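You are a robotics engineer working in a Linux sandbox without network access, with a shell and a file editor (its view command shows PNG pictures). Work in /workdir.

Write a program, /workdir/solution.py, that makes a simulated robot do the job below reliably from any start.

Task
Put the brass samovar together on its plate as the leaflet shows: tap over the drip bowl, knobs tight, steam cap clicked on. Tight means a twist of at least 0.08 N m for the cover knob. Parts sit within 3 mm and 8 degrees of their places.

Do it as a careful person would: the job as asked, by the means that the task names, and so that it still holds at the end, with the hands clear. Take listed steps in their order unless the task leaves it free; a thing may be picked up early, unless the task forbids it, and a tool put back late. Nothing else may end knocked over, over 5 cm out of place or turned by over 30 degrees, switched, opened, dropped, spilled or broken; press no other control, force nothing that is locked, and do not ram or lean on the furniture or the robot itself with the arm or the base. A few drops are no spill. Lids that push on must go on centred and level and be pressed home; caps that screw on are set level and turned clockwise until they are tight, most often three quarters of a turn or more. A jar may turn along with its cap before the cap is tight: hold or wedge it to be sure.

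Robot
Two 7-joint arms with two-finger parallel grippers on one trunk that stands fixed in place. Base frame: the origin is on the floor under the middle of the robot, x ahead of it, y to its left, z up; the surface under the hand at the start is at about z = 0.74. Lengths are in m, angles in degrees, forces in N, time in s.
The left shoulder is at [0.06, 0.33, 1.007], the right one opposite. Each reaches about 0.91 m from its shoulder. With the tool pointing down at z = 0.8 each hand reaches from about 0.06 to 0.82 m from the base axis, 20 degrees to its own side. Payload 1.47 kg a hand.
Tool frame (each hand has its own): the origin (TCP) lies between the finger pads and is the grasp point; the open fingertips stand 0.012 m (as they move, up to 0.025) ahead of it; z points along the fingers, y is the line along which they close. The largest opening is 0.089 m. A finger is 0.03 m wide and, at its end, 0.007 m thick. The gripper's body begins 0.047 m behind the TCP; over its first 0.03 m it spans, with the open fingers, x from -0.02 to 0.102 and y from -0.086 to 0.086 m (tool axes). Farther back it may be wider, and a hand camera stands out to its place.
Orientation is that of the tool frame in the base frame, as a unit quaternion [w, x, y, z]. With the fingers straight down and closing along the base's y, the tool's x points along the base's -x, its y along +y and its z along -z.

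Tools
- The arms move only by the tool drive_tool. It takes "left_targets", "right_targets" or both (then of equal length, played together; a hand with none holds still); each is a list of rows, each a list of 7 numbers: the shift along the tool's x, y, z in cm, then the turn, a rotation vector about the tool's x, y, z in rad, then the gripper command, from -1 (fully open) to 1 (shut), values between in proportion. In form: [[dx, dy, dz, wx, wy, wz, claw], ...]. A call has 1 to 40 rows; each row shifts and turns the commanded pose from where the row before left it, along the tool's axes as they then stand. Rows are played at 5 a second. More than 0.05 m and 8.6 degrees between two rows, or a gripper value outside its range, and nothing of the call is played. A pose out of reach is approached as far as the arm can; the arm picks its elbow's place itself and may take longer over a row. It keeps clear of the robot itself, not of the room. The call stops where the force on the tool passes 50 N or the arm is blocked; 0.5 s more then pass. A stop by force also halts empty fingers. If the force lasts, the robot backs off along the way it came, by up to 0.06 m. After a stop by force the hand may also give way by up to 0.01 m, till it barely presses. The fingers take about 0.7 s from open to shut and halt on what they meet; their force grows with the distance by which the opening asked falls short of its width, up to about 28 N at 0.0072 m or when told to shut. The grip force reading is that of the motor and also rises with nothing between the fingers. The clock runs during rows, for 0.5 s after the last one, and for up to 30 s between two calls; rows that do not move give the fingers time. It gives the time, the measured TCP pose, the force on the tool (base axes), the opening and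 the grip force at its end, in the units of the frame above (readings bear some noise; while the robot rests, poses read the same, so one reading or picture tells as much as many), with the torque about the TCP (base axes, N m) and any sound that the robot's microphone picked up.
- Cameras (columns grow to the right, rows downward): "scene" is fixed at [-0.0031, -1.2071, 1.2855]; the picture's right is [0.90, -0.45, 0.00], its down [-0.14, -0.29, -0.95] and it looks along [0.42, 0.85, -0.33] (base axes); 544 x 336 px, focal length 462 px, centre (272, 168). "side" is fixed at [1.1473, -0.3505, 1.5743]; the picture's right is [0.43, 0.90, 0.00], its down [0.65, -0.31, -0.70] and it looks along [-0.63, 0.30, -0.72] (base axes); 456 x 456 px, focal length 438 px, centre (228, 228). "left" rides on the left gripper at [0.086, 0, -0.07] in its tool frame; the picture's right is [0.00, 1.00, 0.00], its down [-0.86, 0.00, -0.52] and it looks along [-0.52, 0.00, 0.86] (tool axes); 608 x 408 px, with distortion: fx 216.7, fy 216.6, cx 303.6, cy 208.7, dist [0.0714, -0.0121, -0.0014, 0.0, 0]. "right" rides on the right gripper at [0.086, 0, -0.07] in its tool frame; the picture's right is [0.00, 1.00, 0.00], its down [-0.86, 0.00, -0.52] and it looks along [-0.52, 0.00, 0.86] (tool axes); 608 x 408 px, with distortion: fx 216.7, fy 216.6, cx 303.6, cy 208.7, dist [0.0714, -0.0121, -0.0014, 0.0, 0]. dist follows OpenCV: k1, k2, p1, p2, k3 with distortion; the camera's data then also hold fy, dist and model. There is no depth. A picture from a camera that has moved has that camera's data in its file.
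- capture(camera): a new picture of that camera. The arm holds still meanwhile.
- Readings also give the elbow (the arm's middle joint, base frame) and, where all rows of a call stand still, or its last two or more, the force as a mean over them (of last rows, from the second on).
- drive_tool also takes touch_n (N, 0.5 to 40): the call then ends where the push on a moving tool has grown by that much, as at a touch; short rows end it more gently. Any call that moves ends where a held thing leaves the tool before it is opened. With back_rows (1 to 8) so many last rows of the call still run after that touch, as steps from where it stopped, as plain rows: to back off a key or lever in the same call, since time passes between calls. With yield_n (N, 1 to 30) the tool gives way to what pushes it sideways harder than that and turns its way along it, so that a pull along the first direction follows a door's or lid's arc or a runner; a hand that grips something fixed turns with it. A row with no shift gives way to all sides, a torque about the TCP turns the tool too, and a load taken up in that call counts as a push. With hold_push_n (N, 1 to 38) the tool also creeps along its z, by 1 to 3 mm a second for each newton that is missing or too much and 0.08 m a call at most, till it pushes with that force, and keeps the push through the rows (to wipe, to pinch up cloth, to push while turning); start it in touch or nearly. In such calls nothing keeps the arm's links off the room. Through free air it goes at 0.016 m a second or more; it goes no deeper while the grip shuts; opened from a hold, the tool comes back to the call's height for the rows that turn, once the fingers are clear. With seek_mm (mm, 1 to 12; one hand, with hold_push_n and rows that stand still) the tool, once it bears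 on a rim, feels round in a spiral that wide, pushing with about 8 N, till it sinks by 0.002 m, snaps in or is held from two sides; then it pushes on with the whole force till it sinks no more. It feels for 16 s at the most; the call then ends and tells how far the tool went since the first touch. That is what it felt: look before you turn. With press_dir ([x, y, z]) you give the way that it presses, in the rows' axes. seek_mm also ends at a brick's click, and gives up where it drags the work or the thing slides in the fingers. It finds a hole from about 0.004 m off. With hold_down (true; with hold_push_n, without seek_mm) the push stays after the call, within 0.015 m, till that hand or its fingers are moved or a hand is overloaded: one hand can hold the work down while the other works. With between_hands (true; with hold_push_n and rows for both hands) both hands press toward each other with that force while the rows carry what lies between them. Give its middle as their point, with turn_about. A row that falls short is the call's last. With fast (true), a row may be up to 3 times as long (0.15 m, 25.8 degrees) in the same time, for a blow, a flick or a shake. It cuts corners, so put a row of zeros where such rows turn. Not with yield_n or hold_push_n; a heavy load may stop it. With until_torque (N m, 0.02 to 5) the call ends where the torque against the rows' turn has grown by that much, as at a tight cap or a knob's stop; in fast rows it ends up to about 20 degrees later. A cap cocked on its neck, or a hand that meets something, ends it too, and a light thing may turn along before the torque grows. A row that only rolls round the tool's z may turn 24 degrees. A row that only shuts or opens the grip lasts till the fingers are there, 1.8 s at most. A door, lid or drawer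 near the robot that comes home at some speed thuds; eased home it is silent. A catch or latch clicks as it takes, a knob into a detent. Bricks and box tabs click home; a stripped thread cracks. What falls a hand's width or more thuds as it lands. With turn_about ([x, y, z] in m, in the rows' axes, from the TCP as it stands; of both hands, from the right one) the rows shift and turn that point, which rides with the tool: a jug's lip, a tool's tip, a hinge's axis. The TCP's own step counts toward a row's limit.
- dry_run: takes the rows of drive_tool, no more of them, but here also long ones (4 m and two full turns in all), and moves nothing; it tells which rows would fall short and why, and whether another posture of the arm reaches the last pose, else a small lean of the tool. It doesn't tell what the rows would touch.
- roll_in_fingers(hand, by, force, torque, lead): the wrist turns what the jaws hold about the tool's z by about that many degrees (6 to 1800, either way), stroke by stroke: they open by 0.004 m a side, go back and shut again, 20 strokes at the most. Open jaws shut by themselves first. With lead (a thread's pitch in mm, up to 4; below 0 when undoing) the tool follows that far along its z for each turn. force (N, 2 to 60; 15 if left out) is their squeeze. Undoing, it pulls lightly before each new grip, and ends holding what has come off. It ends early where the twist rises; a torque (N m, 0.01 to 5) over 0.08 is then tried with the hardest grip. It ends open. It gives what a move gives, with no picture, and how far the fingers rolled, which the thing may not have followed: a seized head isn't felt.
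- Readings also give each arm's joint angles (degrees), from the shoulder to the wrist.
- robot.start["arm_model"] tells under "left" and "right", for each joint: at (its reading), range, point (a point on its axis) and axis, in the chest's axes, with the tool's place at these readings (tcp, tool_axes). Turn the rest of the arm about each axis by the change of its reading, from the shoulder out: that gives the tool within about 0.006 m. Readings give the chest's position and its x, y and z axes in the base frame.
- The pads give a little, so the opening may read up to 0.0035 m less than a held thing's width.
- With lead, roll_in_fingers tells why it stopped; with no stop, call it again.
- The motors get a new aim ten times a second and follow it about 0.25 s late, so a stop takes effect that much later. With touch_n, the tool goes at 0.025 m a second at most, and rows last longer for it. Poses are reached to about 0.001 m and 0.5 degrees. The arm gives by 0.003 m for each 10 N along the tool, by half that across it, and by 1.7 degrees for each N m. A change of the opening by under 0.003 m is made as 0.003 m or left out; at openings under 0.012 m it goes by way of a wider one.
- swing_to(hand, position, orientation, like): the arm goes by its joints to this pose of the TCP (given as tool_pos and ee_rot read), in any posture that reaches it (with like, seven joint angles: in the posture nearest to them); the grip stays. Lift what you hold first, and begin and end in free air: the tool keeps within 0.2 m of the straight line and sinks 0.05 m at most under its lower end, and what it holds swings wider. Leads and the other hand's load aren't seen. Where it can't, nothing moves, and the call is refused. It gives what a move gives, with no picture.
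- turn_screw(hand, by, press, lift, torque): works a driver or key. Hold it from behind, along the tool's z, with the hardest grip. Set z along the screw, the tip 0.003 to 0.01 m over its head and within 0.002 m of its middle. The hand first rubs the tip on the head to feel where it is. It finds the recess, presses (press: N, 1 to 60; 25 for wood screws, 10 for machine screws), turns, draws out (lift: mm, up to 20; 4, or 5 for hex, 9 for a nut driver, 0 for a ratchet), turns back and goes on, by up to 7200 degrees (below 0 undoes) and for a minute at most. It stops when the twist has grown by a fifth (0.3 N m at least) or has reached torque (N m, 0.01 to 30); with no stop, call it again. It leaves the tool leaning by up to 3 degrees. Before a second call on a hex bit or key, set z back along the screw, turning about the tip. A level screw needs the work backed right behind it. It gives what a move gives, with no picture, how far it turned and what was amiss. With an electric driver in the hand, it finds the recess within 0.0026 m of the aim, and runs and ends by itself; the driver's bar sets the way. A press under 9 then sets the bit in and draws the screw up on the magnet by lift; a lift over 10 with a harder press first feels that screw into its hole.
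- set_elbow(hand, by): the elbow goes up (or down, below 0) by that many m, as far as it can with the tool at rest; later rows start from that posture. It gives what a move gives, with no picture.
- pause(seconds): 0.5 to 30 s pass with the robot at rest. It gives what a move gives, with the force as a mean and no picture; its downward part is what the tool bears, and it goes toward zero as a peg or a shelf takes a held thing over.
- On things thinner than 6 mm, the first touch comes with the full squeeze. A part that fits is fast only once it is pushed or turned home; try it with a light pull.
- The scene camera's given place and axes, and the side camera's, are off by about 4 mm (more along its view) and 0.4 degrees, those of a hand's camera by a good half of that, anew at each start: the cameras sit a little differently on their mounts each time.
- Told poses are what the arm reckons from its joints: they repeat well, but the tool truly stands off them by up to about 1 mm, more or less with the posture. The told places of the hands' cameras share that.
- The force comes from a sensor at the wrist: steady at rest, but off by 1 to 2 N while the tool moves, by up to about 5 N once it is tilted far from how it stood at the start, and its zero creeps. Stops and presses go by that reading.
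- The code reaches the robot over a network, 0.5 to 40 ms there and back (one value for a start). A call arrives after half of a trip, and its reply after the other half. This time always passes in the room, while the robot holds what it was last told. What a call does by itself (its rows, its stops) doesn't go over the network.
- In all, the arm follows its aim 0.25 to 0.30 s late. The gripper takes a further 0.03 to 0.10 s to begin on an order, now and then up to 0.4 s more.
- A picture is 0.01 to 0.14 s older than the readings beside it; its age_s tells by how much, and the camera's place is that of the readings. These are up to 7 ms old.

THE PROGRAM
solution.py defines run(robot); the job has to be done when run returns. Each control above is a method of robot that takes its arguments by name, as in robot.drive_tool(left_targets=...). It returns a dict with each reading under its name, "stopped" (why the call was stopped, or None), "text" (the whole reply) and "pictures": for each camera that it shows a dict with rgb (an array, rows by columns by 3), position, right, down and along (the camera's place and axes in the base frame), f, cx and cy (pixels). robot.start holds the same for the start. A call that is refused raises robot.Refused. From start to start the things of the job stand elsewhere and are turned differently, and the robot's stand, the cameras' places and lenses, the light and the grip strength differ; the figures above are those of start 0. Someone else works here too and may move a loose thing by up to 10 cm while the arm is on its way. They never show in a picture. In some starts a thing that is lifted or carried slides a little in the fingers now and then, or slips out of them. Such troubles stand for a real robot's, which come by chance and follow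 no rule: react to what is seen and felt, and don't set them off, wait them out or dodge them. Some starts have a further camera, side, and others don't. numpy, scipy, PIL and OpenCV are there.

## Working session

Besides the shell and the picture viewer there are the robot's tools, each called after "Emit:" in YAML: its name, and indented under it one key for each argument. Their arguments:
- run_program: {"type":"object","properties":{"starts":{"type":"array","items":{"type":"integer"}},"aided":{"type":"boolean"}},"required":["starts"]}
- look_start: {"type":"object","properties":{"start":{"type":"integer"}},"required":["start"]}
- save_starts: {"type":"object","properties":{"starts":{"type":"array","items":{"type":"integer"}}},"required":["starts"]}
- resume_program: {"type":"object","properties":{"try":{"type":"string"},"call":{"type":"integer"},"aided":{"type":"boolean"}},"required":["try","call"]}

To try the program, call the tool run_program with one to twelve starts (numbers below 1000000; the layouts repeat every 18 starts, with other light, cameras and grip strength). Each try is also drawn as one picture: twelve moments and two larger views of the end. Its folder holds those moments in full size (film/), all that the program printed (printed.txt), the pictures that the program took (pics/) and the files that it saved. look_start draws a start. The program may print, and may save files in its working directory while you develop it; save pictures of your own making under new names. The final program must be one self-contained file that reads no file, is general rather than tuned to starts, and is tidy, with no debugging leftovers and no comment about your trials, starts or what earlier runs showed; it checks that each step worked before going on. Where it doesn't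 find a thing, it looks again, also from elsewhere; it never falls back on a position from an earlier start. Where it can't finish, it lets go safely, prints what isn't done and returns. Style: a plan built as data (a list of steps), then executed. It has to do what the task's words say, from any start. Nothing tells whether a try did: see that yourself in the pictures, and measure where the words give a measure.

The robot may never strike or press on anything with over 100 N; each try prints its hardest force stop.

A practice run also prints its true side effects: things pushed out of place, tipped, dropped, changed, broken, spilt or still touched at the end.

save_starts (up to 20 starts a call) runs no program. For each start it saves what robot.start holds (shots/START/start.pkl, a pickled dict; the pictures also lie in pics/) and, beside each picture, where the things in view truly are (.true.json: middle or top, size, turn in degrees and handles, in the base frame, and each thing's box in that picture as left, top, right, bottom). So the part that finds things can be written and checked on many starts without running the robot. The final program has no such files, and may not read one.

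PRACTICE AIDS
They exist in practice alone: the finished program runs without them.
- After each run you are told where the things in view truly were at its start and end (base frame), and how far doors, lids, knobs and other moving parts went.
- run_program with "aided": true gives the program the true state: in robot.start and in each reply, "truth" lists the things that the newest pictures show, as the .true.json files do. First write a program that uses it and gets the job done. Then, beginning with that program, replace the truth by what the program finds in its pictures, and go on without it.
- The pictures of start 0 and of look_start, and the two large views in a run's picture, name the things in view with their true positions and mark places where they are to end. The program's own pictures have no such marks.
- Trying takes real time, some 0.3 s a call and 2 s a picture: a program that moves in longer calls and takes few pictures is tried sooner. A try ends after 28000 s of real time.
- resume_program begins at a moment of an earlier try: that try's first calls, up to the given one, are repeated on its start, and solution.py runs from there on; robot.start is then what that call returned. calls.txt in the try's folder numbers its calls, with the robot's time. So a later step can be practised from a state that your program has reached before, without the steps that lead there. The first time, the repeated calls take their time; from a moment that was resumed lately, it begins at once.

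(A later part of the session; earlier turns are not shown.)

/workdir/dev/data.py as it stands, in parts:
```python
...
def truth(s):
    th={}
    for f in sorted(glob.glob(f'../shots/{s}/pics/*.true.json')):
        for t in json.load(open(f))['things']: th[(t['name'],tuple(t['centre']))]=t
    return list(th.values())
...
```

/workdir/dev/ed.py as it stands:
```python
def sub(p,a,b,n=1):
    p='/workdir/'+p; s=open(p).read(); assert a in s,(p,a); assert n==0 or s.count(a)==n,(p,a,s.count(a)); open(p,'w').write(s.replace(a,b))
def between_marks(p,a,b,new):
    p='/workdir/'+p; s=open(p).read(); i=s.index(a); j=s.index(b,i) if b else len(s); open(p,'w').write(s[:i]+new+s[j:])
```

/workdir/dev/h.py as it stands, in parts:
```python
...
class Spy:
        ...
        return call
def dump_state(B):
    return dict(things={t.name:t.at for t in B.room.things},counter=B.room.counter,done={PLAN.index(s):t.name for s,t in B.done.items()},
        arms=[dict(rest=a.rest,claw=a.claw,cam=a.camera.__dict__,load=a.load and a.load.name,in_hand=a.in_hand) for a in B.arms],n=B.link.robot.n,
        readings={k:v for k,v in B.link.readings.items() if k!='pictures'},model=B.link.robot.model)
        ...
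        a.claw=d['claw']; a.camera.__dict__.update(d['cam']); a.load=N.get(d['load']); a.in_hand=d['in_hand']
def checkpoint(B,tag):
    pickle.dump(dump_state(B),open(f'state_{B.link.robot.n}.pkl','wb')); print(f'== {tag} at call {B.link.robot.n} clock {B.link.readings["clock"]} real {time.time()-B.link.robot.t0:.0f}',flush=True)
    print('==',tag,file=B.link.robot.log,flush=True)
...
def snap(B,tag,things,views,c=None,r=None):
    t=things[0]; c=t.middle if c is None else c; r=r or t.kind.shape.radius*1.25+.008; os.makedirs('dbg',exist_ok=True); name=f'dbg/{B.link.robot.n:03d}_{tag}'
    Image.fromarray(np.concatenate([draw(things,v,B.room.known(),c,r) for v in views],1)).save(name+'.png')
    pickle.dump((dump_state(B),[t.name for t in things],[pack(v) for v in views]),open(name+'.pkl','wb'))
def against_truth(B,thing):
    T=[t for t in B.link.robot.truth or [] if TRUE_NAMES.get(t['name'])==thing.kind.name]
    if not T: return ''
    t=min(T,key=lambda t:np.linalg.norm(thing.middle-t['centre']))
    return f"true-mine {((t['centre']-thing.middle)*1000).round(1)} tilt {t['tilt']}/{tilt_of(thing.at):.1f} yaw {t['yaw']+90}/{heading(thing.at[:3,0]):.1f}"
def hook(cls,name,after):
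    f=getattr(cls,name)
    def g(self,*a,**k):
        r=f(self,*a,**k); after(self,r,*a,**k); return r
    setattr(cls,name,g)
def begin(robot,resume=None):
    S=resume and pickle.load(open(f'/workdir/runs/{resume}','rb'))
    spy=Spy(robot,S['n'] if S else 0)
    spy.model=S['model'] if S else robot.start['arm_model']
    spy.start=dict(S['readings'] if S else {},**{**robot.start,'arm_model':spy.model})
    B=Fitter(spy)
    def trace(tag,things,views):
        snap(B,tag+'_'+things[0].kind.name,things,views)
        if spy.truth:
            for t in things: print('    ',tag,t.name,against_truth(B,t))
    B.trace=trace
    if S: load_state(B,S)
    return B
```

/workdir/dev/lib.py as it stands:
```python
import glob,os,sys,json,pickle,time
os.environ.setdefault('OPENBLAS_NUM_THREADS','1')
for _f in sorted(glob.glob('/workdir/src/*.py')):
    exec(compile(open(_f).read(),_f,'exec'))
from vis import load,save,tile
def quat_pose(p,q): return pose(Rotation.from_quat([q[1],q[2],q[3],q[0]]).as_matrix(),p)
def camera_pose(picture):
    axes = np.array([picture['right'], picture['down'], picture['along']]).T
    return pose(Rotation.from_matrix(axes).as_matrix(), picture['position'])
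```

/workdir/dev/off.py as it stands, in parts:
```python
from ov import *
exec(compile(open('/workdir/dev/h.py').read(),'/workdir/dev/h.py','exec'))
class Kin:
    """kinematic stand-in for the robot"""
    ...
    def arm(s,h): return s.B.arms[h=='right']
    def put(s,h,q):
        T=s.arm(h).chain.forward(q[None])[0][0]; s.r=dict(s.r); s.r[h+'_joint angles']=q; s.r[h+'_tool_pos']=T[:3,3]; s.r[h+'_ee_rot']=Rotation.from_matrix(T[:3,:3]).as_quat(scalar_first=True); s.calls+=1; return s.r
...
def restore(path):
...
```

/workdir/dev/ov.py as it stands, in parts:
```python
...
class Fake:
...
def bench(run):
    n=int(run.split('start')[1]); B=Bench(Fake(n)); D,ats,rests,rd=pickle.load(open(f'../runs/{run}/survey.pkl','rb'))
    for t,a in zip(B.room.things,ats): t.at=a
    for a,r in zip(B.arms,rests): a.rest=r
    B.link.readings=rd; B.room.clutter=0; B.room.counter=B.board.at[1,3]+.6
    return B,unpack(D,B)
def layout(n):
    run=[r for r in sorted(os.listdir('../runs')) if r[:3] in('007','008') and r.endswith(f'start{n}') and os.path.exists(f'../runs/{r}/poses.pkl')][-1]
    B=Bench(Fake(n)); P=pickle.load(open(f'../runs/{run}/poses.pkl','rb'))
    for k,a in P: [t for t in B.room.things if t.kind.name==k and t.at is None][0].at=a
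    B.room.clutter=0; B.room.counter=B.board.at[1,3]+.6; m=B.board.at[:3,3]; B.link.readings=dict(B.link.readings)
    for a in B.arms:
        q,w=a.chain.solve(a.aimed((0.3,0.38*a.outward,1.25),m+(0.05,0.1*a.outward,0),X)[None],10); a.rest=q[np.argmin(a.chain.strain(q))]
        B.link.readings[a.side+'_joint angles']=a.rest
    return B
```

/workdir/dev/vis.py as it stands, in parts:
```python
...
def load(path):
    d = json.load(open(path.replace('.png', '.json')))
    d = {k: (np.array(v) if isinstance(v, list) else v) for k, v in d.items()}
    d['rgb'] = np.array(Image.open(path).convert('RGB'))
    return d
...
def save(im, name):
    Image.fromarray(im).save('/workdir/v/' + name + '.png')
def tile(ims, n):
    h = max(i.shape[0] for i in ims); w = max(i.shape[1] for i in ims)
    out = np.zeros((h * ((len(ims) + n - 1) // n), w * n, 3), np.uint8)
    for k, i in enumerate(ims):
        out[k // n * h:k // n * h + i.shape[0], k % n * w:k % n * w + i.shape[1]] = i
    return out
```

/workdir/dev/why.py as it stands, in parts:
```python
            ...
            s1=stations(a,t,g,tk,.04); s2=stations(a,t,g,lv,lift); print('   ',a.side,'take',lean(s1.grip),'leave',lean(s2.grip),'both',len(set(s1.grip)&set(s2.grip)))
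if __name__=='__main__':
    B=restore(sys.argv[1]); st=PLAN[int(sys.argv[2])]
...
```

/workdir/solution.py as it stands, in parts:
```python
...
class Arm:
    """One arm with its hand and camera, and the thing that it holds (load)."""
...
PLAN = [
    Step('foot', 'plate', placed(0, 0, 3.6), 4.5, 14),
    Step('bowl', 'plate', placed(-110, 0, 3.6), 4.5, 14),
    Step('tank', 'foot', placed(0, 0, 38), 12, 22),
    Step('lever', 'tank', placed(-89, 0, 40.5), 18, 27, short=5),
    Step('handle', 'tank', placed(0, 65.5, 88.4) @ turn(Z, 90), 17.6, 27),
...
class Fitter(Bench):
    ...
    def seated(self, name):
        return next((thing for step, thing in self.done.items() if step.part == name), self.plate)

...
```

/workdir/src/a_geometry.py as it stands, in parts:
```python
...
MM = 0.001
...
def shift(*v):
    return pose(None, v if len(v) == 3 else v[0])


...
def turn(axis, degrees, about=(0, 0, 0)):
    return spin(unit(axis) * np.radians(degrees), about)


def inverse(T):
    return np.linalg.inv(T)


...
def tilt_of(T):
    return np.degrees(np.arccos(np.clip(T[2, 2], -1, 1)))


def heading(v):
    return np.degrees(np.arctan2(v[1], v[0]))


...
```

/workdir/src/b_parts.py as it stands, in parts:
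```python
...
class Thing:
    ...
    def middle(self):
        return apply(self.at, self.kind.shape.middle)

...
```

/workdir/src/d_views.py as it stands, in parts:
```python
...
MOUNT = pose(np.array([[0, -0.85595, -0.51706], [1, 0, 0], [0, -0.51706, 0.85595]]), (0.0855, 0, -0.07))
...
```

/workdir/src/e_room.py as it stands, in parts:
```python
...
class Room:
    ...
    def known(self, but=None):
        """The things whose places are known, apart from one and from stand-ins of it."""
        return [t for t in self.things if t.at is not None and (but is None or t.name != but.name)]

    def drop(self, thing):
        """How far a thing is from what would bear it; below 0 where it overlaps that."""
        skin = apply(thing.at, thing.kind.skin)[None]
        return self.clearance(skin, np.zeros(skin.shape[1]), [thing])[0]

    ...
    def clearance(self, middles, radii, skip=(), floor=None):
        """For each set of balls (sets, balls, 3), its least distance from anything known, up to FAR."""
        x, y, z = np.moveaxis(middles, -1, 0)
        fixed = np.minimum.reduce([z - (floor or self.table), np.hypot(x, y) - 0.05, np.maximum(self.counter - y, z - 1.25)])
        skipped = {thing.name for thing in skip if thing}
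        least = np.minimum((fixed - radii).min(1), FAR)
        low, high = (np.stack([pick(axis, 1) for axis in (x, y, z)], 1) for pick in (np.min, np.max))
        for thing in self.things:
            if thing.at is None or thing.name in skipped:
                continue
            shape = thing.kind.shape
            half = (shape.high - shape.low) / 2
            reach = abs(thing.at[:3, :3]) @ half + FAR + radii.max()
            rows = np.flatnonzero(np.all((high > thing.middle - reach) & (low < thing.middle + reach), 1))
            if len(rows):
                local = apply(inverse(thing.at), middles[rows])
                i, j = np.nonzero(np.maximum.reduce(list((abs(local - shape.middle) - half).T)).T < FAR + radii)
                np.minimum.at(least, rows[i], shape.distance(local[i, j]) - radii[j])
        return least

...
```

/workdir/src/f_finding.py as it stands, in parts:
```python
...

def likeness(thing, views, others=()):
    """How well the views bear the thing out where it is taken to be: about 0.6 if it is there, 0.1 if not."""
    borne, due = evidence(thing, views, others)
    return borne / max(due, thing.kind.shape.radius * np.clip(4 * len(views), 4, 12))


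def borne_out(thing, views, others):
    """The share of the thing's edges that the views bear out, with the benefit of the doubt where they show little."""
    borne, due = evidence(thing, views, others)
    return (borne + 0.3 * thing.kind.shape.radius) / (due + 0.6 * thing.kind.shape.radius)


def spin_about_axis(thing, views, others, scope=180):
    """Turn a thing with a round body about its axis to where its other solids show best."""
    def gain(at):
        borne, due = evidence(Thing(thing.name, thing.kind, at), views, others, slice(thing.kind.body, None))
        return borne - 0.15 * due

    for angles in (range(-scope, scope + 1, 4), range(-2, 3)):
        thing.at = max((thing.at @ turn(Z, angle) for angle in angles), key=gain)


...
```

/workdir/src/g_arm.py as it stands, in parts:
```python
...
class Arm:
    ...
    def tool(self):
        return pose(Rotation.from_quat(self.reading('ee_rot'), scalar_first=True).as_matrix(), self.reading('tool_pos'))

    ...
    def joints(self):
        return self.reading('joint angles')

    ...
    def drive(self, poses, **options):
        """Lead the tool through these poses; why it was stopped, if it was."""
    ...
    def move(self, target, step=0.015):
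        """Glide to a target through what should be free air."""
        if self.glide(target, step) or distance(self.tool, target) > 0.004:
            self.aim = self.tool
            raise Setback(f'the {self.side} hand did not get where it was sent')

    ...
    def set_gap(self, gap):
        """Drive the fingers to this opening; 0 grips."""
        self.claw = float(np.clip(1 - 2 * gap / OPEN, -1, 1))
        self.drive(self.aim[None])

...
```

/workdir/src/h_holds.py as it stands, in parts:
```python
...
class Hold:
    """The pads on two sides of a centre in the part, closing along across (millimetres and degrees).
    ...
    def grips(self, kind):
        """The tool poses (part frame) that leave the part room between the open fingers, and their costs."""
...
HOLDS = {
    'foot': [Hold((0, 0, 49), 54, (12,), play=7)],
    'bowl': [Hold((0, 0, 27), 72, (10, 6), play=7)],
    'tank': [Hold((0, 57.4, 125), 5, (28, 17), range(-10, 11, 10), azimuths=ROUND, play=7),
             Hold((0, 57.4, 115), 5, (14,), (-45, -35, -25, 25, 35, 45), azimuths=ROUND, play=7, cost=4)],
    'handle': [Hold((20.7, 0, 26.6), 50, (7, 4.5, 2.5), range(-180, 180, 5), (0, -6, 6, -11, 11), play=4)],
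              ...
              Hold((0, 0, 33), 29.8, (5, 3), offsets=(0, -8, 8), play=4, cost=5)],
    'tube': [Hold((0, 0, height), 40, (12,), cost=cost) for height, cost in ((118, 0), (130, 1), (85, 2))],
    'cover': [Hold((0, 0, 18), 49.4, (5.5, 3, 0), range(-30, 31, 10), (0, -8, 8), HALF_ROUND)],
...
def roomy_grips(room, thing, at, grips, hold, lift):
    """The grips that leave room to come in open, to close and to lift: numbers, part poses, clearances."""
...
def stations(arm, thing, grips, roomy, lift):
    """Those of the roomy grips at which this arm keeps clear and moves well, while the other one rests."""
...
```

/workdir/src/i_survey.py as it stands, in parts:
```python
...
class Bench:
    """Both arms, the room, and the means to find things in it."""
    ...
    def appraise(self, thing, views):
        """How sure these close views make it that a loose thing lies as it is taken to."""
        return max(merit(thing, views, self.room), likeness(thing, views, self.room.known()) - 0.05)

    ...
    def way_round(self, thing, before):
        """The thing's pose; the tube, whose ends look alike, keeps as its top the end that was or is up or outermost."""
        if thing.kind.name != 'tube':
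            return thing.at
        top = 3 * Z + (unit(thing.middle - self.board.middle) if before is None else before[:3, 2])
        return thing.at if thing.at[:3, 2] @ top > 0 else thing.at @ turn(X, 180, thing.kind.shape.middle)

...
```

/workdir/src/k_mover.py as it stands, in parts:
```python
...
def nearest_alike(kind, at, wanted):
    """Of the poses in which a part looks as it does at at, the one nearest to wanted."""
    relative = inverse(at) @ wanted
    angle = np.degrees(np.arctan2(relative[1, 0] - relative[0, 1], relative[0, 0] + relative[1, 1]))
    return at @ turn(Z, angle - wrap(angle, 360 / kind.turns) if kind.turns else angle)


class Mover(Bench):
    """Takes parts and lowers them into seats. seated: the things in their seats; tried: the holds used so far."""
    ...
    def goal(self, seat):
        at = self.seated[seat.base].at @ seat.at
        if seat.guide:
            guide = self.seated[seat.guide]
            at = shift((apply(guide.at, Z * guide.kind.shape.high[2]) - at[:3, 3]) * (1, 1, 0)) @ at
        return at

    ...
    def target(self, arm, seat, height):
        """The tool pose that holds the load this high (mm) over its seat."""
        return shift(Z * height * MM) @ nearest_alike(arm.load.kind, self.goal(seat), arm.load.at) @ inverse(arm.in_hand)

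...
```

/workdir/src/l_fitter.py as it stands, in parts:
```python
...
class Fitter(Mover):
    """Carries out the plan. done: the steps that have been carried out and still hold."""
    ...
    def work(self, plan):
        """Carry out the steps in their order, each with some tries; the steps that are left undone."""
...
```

```bash
cd /workdir; python3 - <<'E'
import sys; sys.path.insert(0,'dev')
from ed import *
between_marks('dev/h.py','def dump_state(B):','def checkpoint(B,tag):','''OLD=['foot','drip bowl','tank','tap lever','left handle','right handle','fire tube','cover','steam cap','left knob','right knob','crown','teapot','teapot top']
def dump_state(B):
    return dict(things={t.name:t.at for t in B.room.things},last={t.name:t.last for t in B.room.things},counter=B.room.counter,seated={n:t.name for n,t in B.seated.items()},steps=set(B.done),
        arms=[dict(rest=a.rest,claw=a.claw,cam=a.camera.__dict__,load=a.load and a.load.name,in_hand=a.in_hand,held_at=a.held_at,aim=a.aim) for a in B.arms],n=B.link.robot.n,
        readings={k:v for k,v in B.link.readings.items() if k!='pictures'},model=B.link.robot.model)
def load_state(B,S):
    N={t.name:t for t in B.room.things}
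    for n,a in S['things'].items(): N[n].at=a; N[n].last=S.get('last',{}).get(n)
    B.room.counter=S['counter']
    if 'done' in S:
        B.seated.update({OLD[k]:N[n] for k,n in sorted(S['done'].items())}); B.done={('survey',)}|{('put',OLD[k]) for k in S['done']}
    else:
        B.seated={k:N[n] for k,n in S['seated'].items()}; B.done=set(S['steps'])
    for a,d in zip(B.arms,S['arms']):
        a.claw=d['claw']; a.camera.__dict__.update(d['cam']); a.load=N.get(d['load']); a.in_hand=d['in_hand']; a.held_at=d.get('held_at',a.gap); a.aim=d.get('aim',a.aim)
''')
between_marks('dev/h.py','def hook(cls,name,after):',None,'''def hook(cls,name,after):
    f=getattr(cls,name)
    def g(self,*a,**k):
        r=f(self,*a,**k); after(self,r,*a,**k); return r
    setattr(cls,name,g)
def note(B,*a): print('   #',*a,file=B.link.robot.log,flush=True)
def trace(B,tag,things,views,value):
    if not views: return
    snap(B,tag+'_'+things[0].kind.name,things,views)
    note(B,tag,things[0].name,np.round(value,2),*[against_truth(B,t) for t in things])
def stepper(name):
    f=getattr(Fitter,name)
    def g(self,*a):
        B=self; print('==',name,*a,file=B.link.robot.log,flush=True); c=time.process_time()
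        if B.link.robot.n and not B.inner:
            pickle.dump(dump_state(B),open(f'state_{B.link.robot.n}.pkl','wb'))
        n=B.link.robot.n; B.inner+=1
        try: return f(self,*a)
        except Setback as e:
            note(B,'SETBACK',e); raise
        finally:
            B.inner-=1; print(f'[{name} {" ".join(a)} {n}-{B.link.robot.n} t{B.link.readings["clock"]:.0f} r{time.time()-B.link.robot.t0:.0f} c{time.process_time()-c:.0f}]',end=' ',flush=True)
    setattr(Fitter,name,g)
def hooks():
    Fitter.inner=0
    hook(Bench,'examine',lambda B,r,t,*a:trace(B,'examine',[t],r[1],[r[0],B.appraise(t,r[1]) if r[1] else 0]))
    hook(Mover,'sight',lambda B,r,arm,seat,views:trace(B,'sight',[arm.load]+[B.seated[seat.guide or seat.base]]*(seat.base!='board'),views,r))
    hook(Fitter,'sits',lambda B,r,t,goal,views:(trace(B,'sits',[t],views,[r,borne_out(t,views,B.room.known())]),note(B,'off',((inverse(goal)@t.at)[:3,3]*1000).round(1),round(tilt_of(inverse(goal)@t.at),1),round(heading((inverse(goal)@t.at)[:3,0]),1))))
    hook(Mover,'lower',lambda B,r,arm,seat,nudge:note(B,'lower',r,((arm.load.at-B.goal(seat))[:3,3]*1000).round(1)))
    hook(Mover,'plan',lambda B,r,t,seat:note(B,'plan',t.name,'seat' if r[0] is seat else f'LAY-BY {r[0].at[:3,3].round(2)} tilt {tilt_of(r[0].at):.0f}',len(r[1]),r[1][0].arm.side,round(r[1][0].cost,1)))
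    hook(Mover,'come_near',lambda B,r,t,ways:note(B,'near',t.name,r.arm.side,r.hold.centre,'lean',round(180-tilt_of(r.at@r.grip)),'in part',round(180-tilt_of(r.grip))))
    hook(Fitter,'wind',lambda B,r,*a:note(B,'wind',r,a[2]))
    for n in('survey','put','click','tighten','inspect'): stepper(n)
def begin(robot,resume=None):
    S=resume and pickle.load(open(f'/workdir/runs/{resume}','rb'))
    spy=Spy(robot,S['n'] if S else 0)
    spy.model=S['model'] if S else robot.start['arm_model']
    spy.start=dict(S['readings'] if S else {},**{**robot.start,'arm_model':spy.model})
    B=Fitter(spy); hooks()
    if S: load_state(B,S)
    return B
''')
sub('dev/ov.py',"B.link.readings=rd; B.room.clutter=0;","B.link.readings=rd;")
between_marks('dev/ov.py','def layout(n):',None,'''def layout(n,make=None):
    run=[r for r in sorted(os.listdir('../runs')) if r[:3] in('007','008') and r.endswith(f'start{n}') and os.path.exists(f'../runs/{r}/poses.pkl')][-1]
    B=make(Fake(n)) if make else Fitter(Fake(n)); P=pickle.load(open(f'../runs/{run}/poses.pkl','rb'))
    for k,a in P: [t for t in B.room.things if t.kind.name==k and t.at is None][0].at=a
    B.room.counter=B.board.at[1,3]+.6; B.link.readings=dict(B.link.readings)
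    return B
''')
E
cat > dev/k1.py <<'E'
# kinematic rehearsal of the whole plan with vision stubbed
from off import *
import cProfile,pstats
G=globals()
class V:
    def __init__(s,a): s.eye=a.tool@MOUNT
Arm.view=lambda s,picture=None:(setattr(s.link.robot,'pics',getattr(s.link.robot,'pics',0)+1),V(s))[1]
for n in('refine','fit','spin_about_axis'): G[n]=lambda *a,**k:None
for n in('likeness','merit','track','borne_out'): G[n]=lambda *a,**k:.7
def grip(s,w): s.link.robot.width=w; s.set_gap(0)
Arm.grip=grip
_lower=Mover.lower
def lower(s,arm,seat,nudge):
    arm.move(s.target(arm,seat,seat.short+seat.proud),.003); return True
Mover.lower=lower
Fitter.clicked=lambda s:True
def wind(s,arm,axis,angle):
    s.notes.append(f'{arm.side[0]}{angle}/{180-tilt_of(arm.aim):.0f}'); start=arm.aim
    arm.drive(np.array([turn(Z,-a,axis)@start for a in [*range(5,angle+1,5),*range(angle-5,-1,-5)]])); return .15
Fitter.wind=wind
def sits(s,t,goal,views): t.at=nearest_alike(t.kind,goal,t.at); return True
Fitter.sits=sits
hook(Mover,'plan',lambda B,r,t,seat:r[0] is not seat and B.notes.append(f'LAY:{t.name}({tilt_of(t.at):.0f}->{tilt_of(r[0].at):.0f})'))
def timed(name):
    f=getattr(Fitter,name)
    def g(s,*a):
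        c=time.process_time()
        try: return f(s,*a)
        finally:
            c=time.process_time()-c
            if c>12: s.notes.append(f'{name} {" ".join(a)} c{c:.0f}')
    setattr(Fitter,name,g)
for n in('put','click','tighten','inspect'): timed(n)
def go(n):
    def make(f):
        k=Kin({},f.start['arm_model']); k.start=dict(f.start); k.r=dict(f.start,stopped=None); k.B=Fitter(k); return k.B
    B=layout(n,make); B.notes=[]; B.done={('survey',)}; t0=time.process_time()
    for t in B.loose: t.at=B.way_round(t,None)
    for a in B.arms[::-1]: B.link.readings=B.link.robot.put(a.side,a.rest); a.aim=a.tool
    left=B.work(PLAN); k=B.link.robot
    print(n,'LEFT' if left else 'ok',left[:1],B.notes,f'cpu{time.process_time()-t0:.0f} t{k.t:.0f} calls{k.calls} pics{k.pics} bad{getattr(k,"bad",0)}',flush=True)
    return B
if __name__=='__main__':
    if len(sys.argv)>2:
        p=cProfile.Profile(); p.runcall(go,int(sys.argv[1])); pstats.Stats(p).sort_stats('cumtime').print_stats(28)
    else:
        for n in map(int,sys.argv[1].split(',')): go(n)
E
cd dev; time python3 k1.py 8 p 2>&1 | cut -c1-200 | tail -50
```

```text
Traceback (most recent call last):
  File "/workdir/dev/k1.py", line 45, in <module>
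    p=cProfile.Profile(); p.runcall(go,int(sys.argv[1])); pstats.Stats(p).sort_stats('cumtime').print_stats(28)
                          ~~~~~~~~~^^^^^^^^^^^^^^^^^^^^^
  File "/workdir/dev/k1.py", line 40, in go
    left=B.work(PLAN); k=B.link.robot
  File "/workdir/src/l_fitter.py", line 211, in work
    getattr(self, step[0])(*step[1:])
    ~~~~~~~~~~~~~~~~~~~~~~^^^^^^^^^^^
  File "/workdir/dev/k1.py", line 28, in g
    try: return f(s,*a)
                ~^^^^^^
  File "/workdir/src/l_fitter.py", line 35, in put
    there, views = self.examine(thing, arm)
                   ~~~~~~~~~~~~^^^^^^^^^^^^
  File "/workdir/src/i_survey.py", line 103, in examine
    refine(thing, views, self.room)
    ~~~~~~^^^^^^^^^^^^^^^^^^^^^^^^^
  File "/workdir/src/f_finding.py", line 202, in refine
    fit({thing: belief(0.01, 15)}, views, others)
    ~~~^^^^^^^^^^^^^^^^^^^^^^^^^^^^^^^^^^^^^^^^^^
  File "/workdir/src/f_finding.py", line 31, in fit
    points, ways = seen_edges(thing, view, others)
                   ~~~~~~~~~~^^^^^^^^^^^^^^^^^^^^^
  File "/workdir/src/f_finding.py", line 9, in seen_edges
    points, ways = thing.kind.shape.edges(apply(inverse(thing.at), view.eye[:3, 3]), edge_spacing(thing, view), which)
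                                                                                     ~~~~~~~~~~~~^^^^^^^^^^^^^
  File "/workdir/src/f_finding.py", line 4, in edge_spacing
    return max(2 * view.pixel_size(thing.middle), thing.kind.shape.radius / 45)
                   ^^^^^^^^^^^^^^^
AttributeError: 'V' object has no attribute 'pixel_size'
real	0m4.766s
user	0m4.443s
sys	0m0.239s
```

```bash
cd /workdir/dev; sed -i 's/^G=globals()/G=refine.__globals__/' k1.py; time python3 k1.py 8 p 2>&1 | cut -c1-200 | tail -50
```

```text
put tank: no free way for the right arm to its rest
put fire tube: no way to take the tube 1
put fire tube: no way to take the tube 1
put fire tube: no way to take the tube 1
put fire tube: no way to take the tube 1
put fire tube: no way to take the tube 1
put fire tube: no way to take the tube 1
8 LEFT [('put', 'fire tube')] [] cpu31 t219 calls142 pics56 bad0
         23931658 function calls (23929579 primitive calls) in 30.603 seconds

   Ordered by: cumulative time
   List reduced from 483 to 28 due to restriction <28>

   ncalls  tottime  percall  cumtime  percall filename:lineno(function)
        1    0.000    0.000   30.606   30.606 /workdir/dev/k1.py:34(go)
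        1    0.000    0.000   30.507   30.507 /workdir/src/l_fitter.py:202(work)
       20    0.000    0.000   30.262    1.513 /workdir/dev/k1.py:26(g)
       13    0.000    0.000   25.838    1.988 /workdir/src/l_fitter.py:30(put)
       32    0.135    0.004   14.896    0.465 /workdir/src/g_arm.py:287(look_at)
       27    0.007    0.000   11.622    0.430 /workdir/src/i_survey.py:75(look)
      758    0.009    0.000   11.592    0.015 /workdir/src/k_mover.py:35(transfers)
      758    0.076    0.000   11.568    0.015 /workdir/src/h_holds.py:121(transfers)
     8208    1.958    0.000    8.976    0.001 /workdir/src/e_room.py:44(clearance)
     4492    0.542    0.000    7.962    0.002 /workdir/src/h_holds.py:72(roomy_grips)
      107    0.004    0.000    7.806    0.073 /workdir/src/g_arm.py:180(reach_any)
       13    0.000    0.000    7.205    0.554 /workdir/src/i_survey.py:95(examine)
      109    0.121    0.001    7.018    0.064 /workdir/src/g_arm.py:115(route)
        6    0.000    0.000    6.714    1.119 /workdir/src/k_mover.py:229(place)
     1531    0.015    0.000    6.604    0.004 /workdir/src/g_arm.py:83(clearance)
        6    0.002    0.000    6.242    1.040 /workdir/src/k_mover.py:181(line_up)
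    35966    0.064    0.000    6.183    0.000 /workdir/src/e_room.py:64(hand_room)
       12    0.000    0.000    6.097    0.508 /workdir/dev/h.py:63(g)
       12    0.002    0.000    6.097    0.508 /workdir/src/k_mover.py:74(plan)
33237/32273    0.018    0.000    5.982    0.000 {built-in method builtins.all}
     1971    0.003    0.000    5.953    0.003 /workdir/src/g_arm.py:146(<genexpr>)
     1209    0.017    0.000    5.950    0.005 /workdir/src/g_arm.py:123(passable)
       13    0.000    0.000    5.588    0.430 /workdir/src/l_fitter.py:12(choose)
     2238    0.007    0.000    5.551    0.002 /workdir/src/g_arm.py:128(<genexpr>)
    20553    0.422    0.000    5.416    0.000 /workdir/src/a_geometry.py:248(distance)
    34740    0.148    0.000    4.546    0.000 /workdir/src/g_arm.py:282(aimed)
        7    0.000    0.000    4.424    0.632 /workdir/src/l_fitter.py:181(inspect)
     3355    0.493    0.000    4.235    0.001 /workdir/src/c_hand.py:73(step)


real	0m31.055s
user	0m30.819s
sys	0m0.236s
```

```bash
cd /workdir/dev; cat > why.py <<'E'
from off import *
def why(B,t,st):
    goal=shift(0,0,st.short*MM)@B.goal(st); lift=(st.lift-st.short)*MM
    print(t.name,'tilt',round(tilt_of(t.at)),t.middle.round(3),'axis',t.at[:3,2].round(2),'goal',goal[:3,3].round(3))
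    for h in HOLDS[t.kind.name]:
        g,c=h.grips(t.kind); lean=lambda n:sorted({round(heading((-g[k][2,2],-g[k][0,2]))) for k in n})
        lv=roomy_grips(B.room,t,goal,g,h,lift); tk=roomy_grips(B.room,t,t.at,g,h,.04)
        print(' hold',h.centre,len(g),'leave',lean(lv[0]),'take',lean(tk[0]),'both',len(set(lv[0])&set(tk[0])))
        for a in B.arms:
            s1=stations(a,t,g,tk,.04); s2=stations(a,t,g,lv,lift); print('   ',a.side,'take',lean(s1.grip),'leave',lean(s2.grip),'both',len(set(s1.grip)&set(s2.grip)))
if __name__=='__main__':
    B=restore(sys.argv[1]); st=SEATS[sys.argv[2]]
    for t in B.loose:
        if t.kind.name==st.part and t not in B.seated.values(): why(B,t,st)
E
python3 why.py 012_start8/state_208.pkl 'fire tube'; python3 - <<'E'
from why import *
for n in (0,3,5,8):
    B=layout(n); t=B.loose[2]; print(n,t.middle.round(3),t.at[:3,2].round(2),B.room.drop(t),B.board.middle.round(3))
    for x in truth(n):
        if 'tube' in x['name']: print(x)
E
```

```text
tube 1 tilt 90 [0.629 0.554 0.759] axis [ 0.01  1.   -0.  ] goal [0.63  0.031 0.809]
 hold (0, 0, 118) 13 leave [-75, -60, -45, -30, -15, 0, 15, 30, 45, 60, 75] take [] both 0
    left take [] leave [-75, -60, -45, -30, -15, 15, 30, 45, 60, 75] both 0
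    right take [] leave [-75, -60, -45, -30, -15, 15, 30, 45, 60, 75] both 0
 hold (0, 0, 130) 13 leave [-75, -60, -45, -30, -15, 0, 15, 30, 45, 60, 75] take [] both 0
    left take [] leave [-75, -60, -45, -30, -15, 15, 30, 45, 60, 75] both 0
    right take [] leave [-75, -60, -45, -30, -15, 15, 30, 45, 60, 75] both 0
 hold (0, 0, 85) 13 leave [-30, -15, 0, 15, 30] take [] both 0
    left take [] leave [-30, -15, 0, 15, 30] both 0
    right take [] leave [-30, -15, 15, 30] both 0
0 [0.459 0.521 0.759] [-0. -1.  0.] -0.010139522912967602 [ 0.48  -0.019  0.754]
{'name': 'fire tube', 'centre': [0.458, 0.52, 0.76], 'size': [0.04, 0.04, 0.14], 'yaw': 0.0, 'tilt': 90, 'foot_top_z': [0.734, 0.786], 'box': [372, 165, 419, 191]}
3 [0.509 0.673 0.755] [0.01 1.   0.01] -0.014512067258145467 [0.482 0.129 0.756]
{'name': 'fire tube', 'centre': [0.508, 0.673, 0.759], 'size': [0.04, 0.04, 0.14], 'yaw': 179.0, 'tilt': 90, 'foot_top_z': [0.731, 0.788], 'box': [341, 333, 413, 393]}
5 [0.553 0.568 0.759] [ 0. -1.  0.] -0.009507533162389281 [0.531 0.029 0.754]
{'name': 'fire tube', 'centre': [0.554, 0.57, 0.76], 'size': [0.04, 0.04, 0.14], 'yaw': -180.0, 'tilt': 90, 'foot_top_z': [0.737, 0.783], 'box': [375, 146, 417, 174]}
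8 [0.629 0.554 0.759] [-0.01 -1.    0.  ] -0.0003662212948370991 [0.583 0.03  0.755]
{'name': 'fire tube', 'centre': [0.629, 0.553, 0.76], 'size': [0.04, 0.04, 0.14], 'yaw': 0.0, 'tilt': 90, 'foot_top_z': [0.737, 0.783], 'box': [371, 103, 416, 139]}
```

```bash
cd /workdir/dev; python3 - <<'E'
from lib import *
from PIL import Image
ims=[]
for n in (0,3,5,8):
    fs=sorted(glob.glob(f'../shots/{n}/pics/*.png')); print(fs)
    for f in fs:
        if 'side' in f or 'scene' in f:
            im=Image.open(f).convert('RGB'); c=Image.new('RGB',(544,456)); c.paste(im,(0,0)); ims.append(np.array(c))
save(tile(ims[:6],3),'a')
E
```

```text
['../shots/0/pics/000_left.png', '../shots/0/pics/000_right.png', '../shots/0/pics/000_scene.png', '../shots/0/pics/000_side.png']
['../shots/3/pics/000_left.png', '../shots/3/pics/000_right.png', '../shots/3/pics/000_scene.png', '../shots/3/pics/000_side.png']
['../shots/5/pics/000_left.png', '../shots/5/pics/000_right.png', '../shots/5/pics/000_scene.png', '../shots/5/pics/000_side.png']
['../shots/8/pics/000_left.png', '../shots/8/pics/000_right.png', '../shots/8/pics/000_scene.png', '../shots/8/pics/000_side.png']
```

View /workdir/v/a.png

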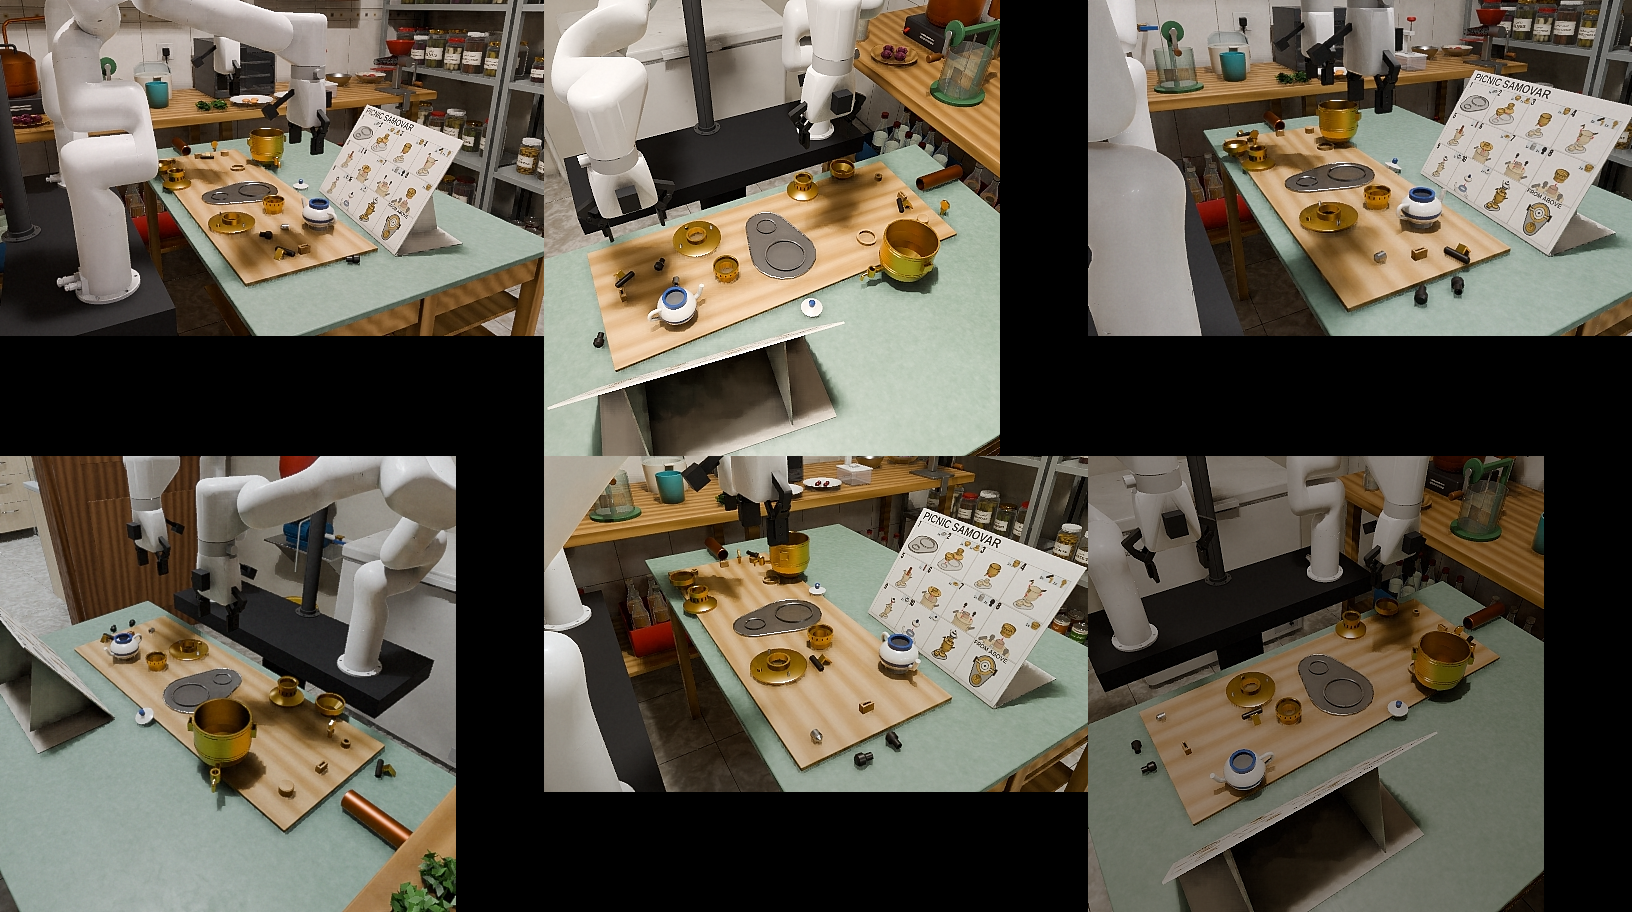

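```bash
cd /workdir/dev; cat > c2.py <<'E'
from ov import *
def rect(p,z,bx,by):
    xs=np.arange(-.5,.7,.004)+bx; ys=np.arange(.3,1.3,.004)+by
    P=np.stack(np.meshgrid(xs,ys[::-1]),-1); P=np.dstack([P,np.full(P.shape[:2],z)])
    q=(P-p['position'])@np.array([p['right'],p['down'],p['along']]).T
    uv=(q[...,:2]/q[...,2:]*p['f']+[p['cx'],p['cy']]).astype(np.float32)
    im=cv2.remap(np.ascontiguousarray(p['rgb'][...,:3]),uv[...,0],uv[...,1],cv2.INTER_LINEAR)
    for y in (.6,.7,.8,.9): im[int((1.3-y)/.004),::4]=(255,0,0)
    return im
ims=[]
for n in (0,3,8):
    s=Fake(n).start; b=[t for t in truth(n) if 'board' in t['name']][0]['centre']
    for z in (.74,.85,.9):
        for c in ('scene','side'):
            ims.append(rect(s['pictures'][c],z,b[0],b[1]))
save(tile(ims,6),'a')
E
python3 c2.py
```

```text
Traceback (most recent call last):
  File "/workdir/dev/c2.py", line 12, in <module>
    s=Fake(n).start; b=[t for t in truth(n) if 'board' in t['name']][0]['centre']
                       ~~~~~~~~~~~~~~~~~~~~~~~~~~~~~~~~~~~~~~~~~~~~~^^^
IndexError: list index out of range
```

View /workdir/v/a.png

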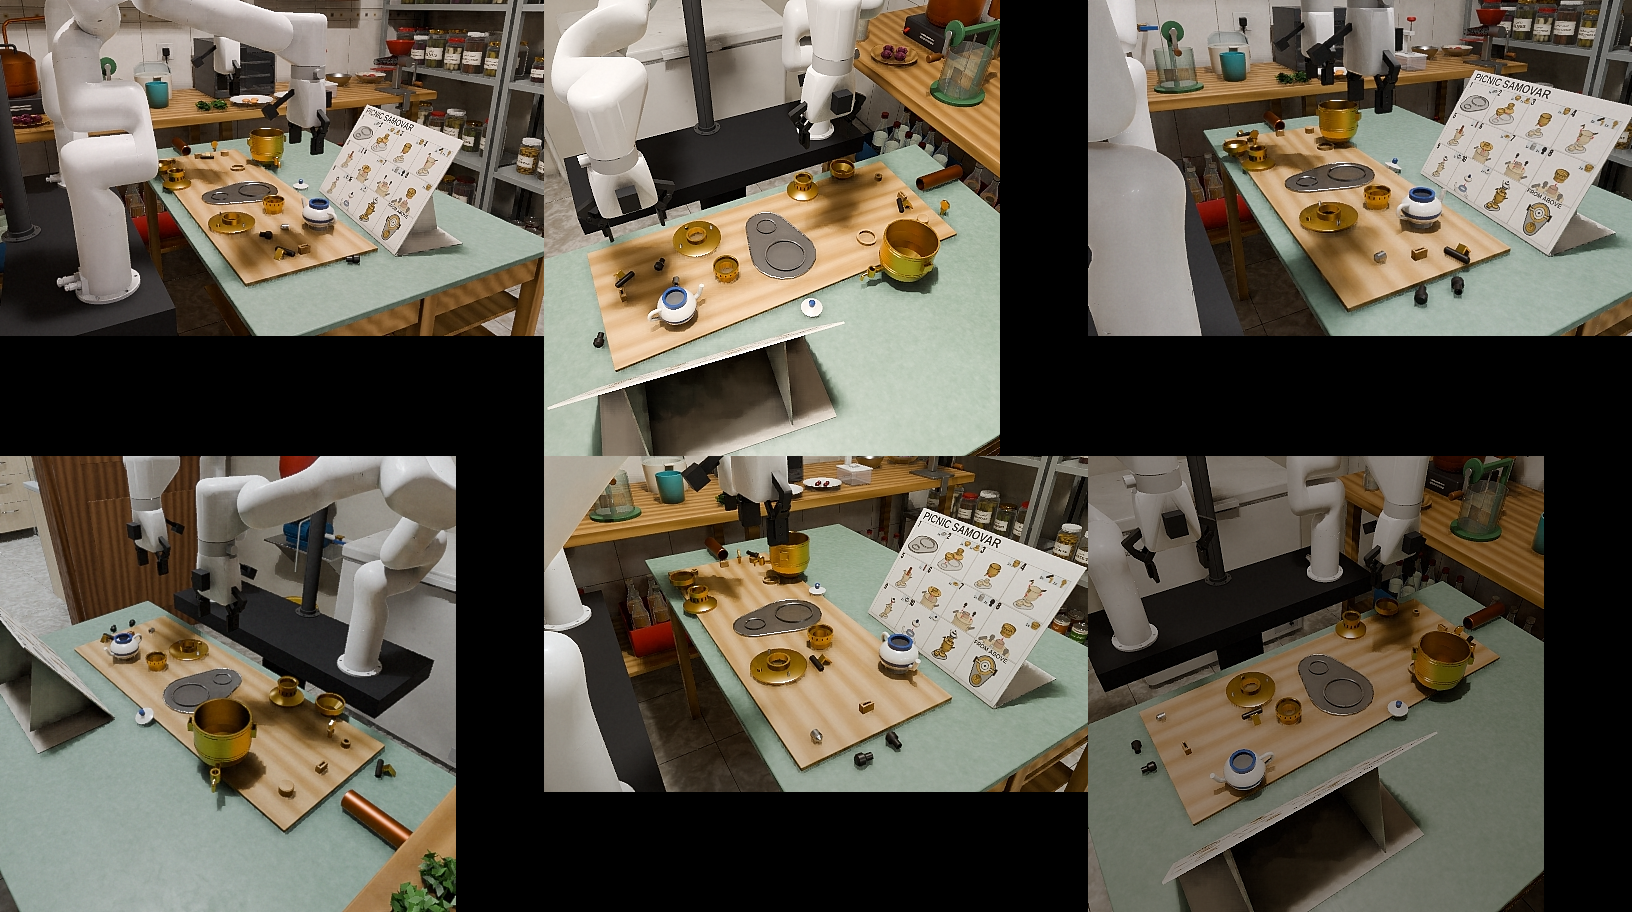

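```bash
cd /workdir/dev; sed -i "s/b=\[t for t in truth(n).*/b=layout(n).board.middle/" c2.py; python3 c2.py
```

```text
(no output)
```

View /workdir/v/a.png

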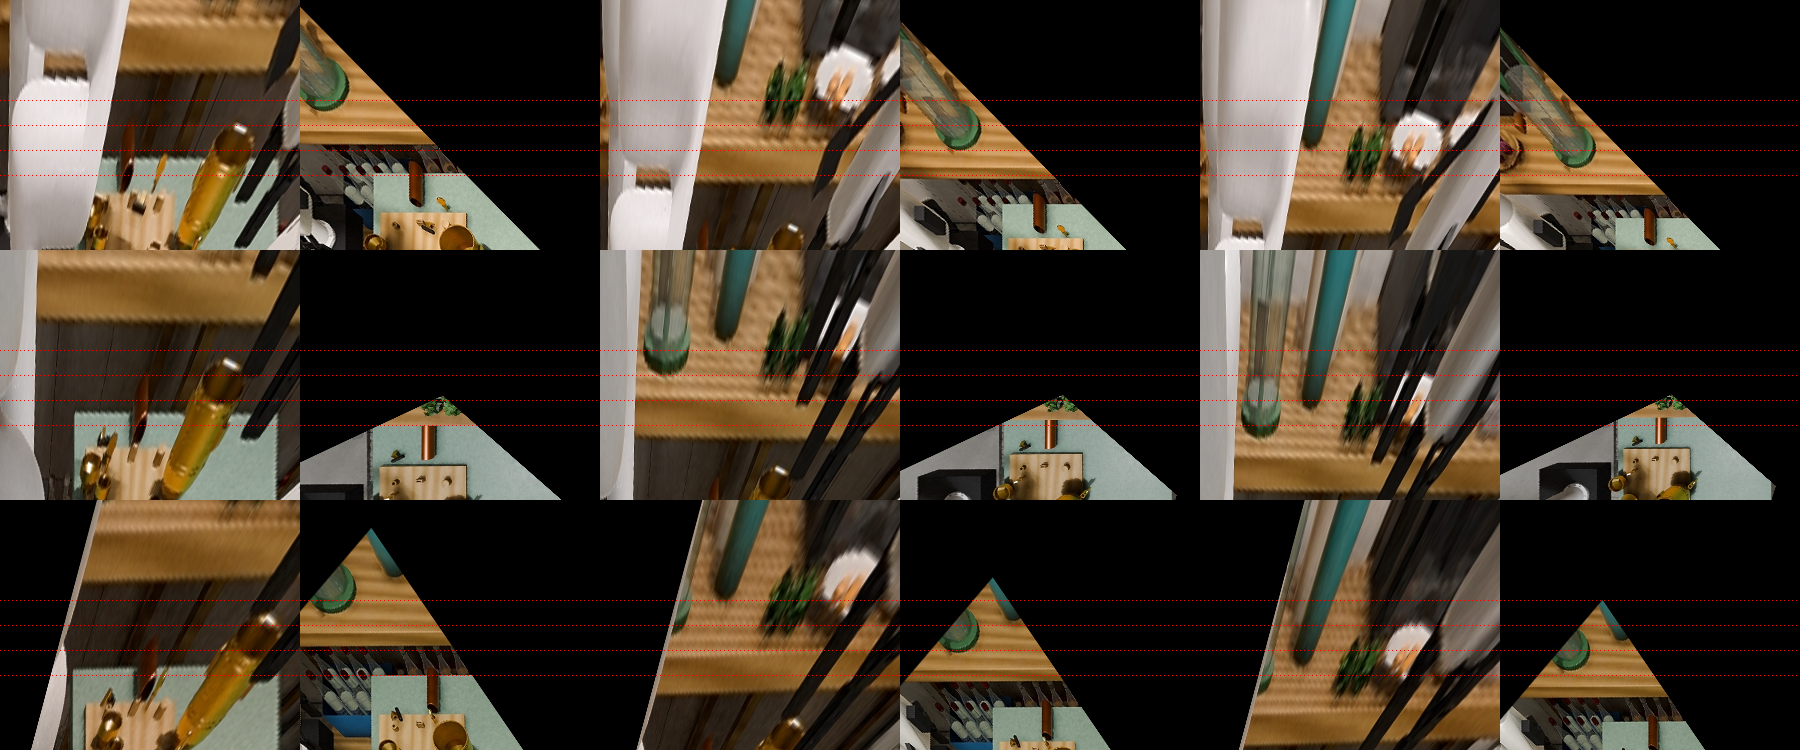

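```bash
cd /workdir/dev; python3 - <<'E'
from ed import *
sub('src/e_room.py',"np.maximum(self.counter - y, z - 1.25)","np.maximum(self.counter - y, abs(z - 1.04) - 0.22)")
sub('src/h_holds.py',"""    'tube': [Hold((0, 0, height), 40, (12,), cost=cost) for height, cost in ((118, 0), (130, 1), (85, 2))],""",
"""    'tube': [Hold((0, 0, height), 40, (12,), range(-135, 136, 15), cost=cost)
             for height, cost in ((118, 0), (130, 1), (85, 2), (55, 4))],""")
E
cat > k4.py <<'E'
from k1 import *
import traceback
_p=Bench.park
def park(s,arm):
    try: _p(s,arm)
    except Setback:
        traceback.print_stack(limit=5)
        for a in s.arms: print(a.side,a.joints.round(),a.tool[:3,3].round(3),a.clearance(np.array([a.joints,a.rest])),a.load and a.load.name,a.rest.round())
        raise
Bench.park=park
go(int(sys.argv[1]))
E
python3 k4.py 8 2>&1 | cut -c1-250 | tail -40
```

```text
  File "/workdir/dev/k1.py", line 28, in g
    try: return f(s,*a)
  File "/workdir/src/l_fitter.py", line 35, in put
    there, views = self.examine(thing, arm)
  File "/workdir/src/i_survey.py", line 99, in examine
    views += self.look(arm or self.nearer_arm(thing.middle), thing.marks(), 0.13 + 1.2 * thing.kind.shape.radius,
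  File "/workdir/src/i_survey.py", line 78, in look
    self.park(arm.other)
  File "/workdir/dev/k4.py", line 7, in park
    traceback.print_stack(limit=5)
left [ 33.  35.   5.  89. -13.  69. -31.] [0.526 0.016 0.839] [0.03327654 0.04      ] None [ -5. -46.  -1. 126.  -1. 101.  -6.]
right [ 60.  27.  10. 117. -73.  74.  28.] [0.413 0.05  0.852] [0.03856246 0.04      ] None [ -5. -46.  -1. 126.  -1. 101.  -6.]
put tank: no free way for the right arm to its rest
8 ok [] ['LAY:tube 1(90->90)', 'l60/15', 'l300/0'] cpu43 t451 calls303 pics104 bad1
```

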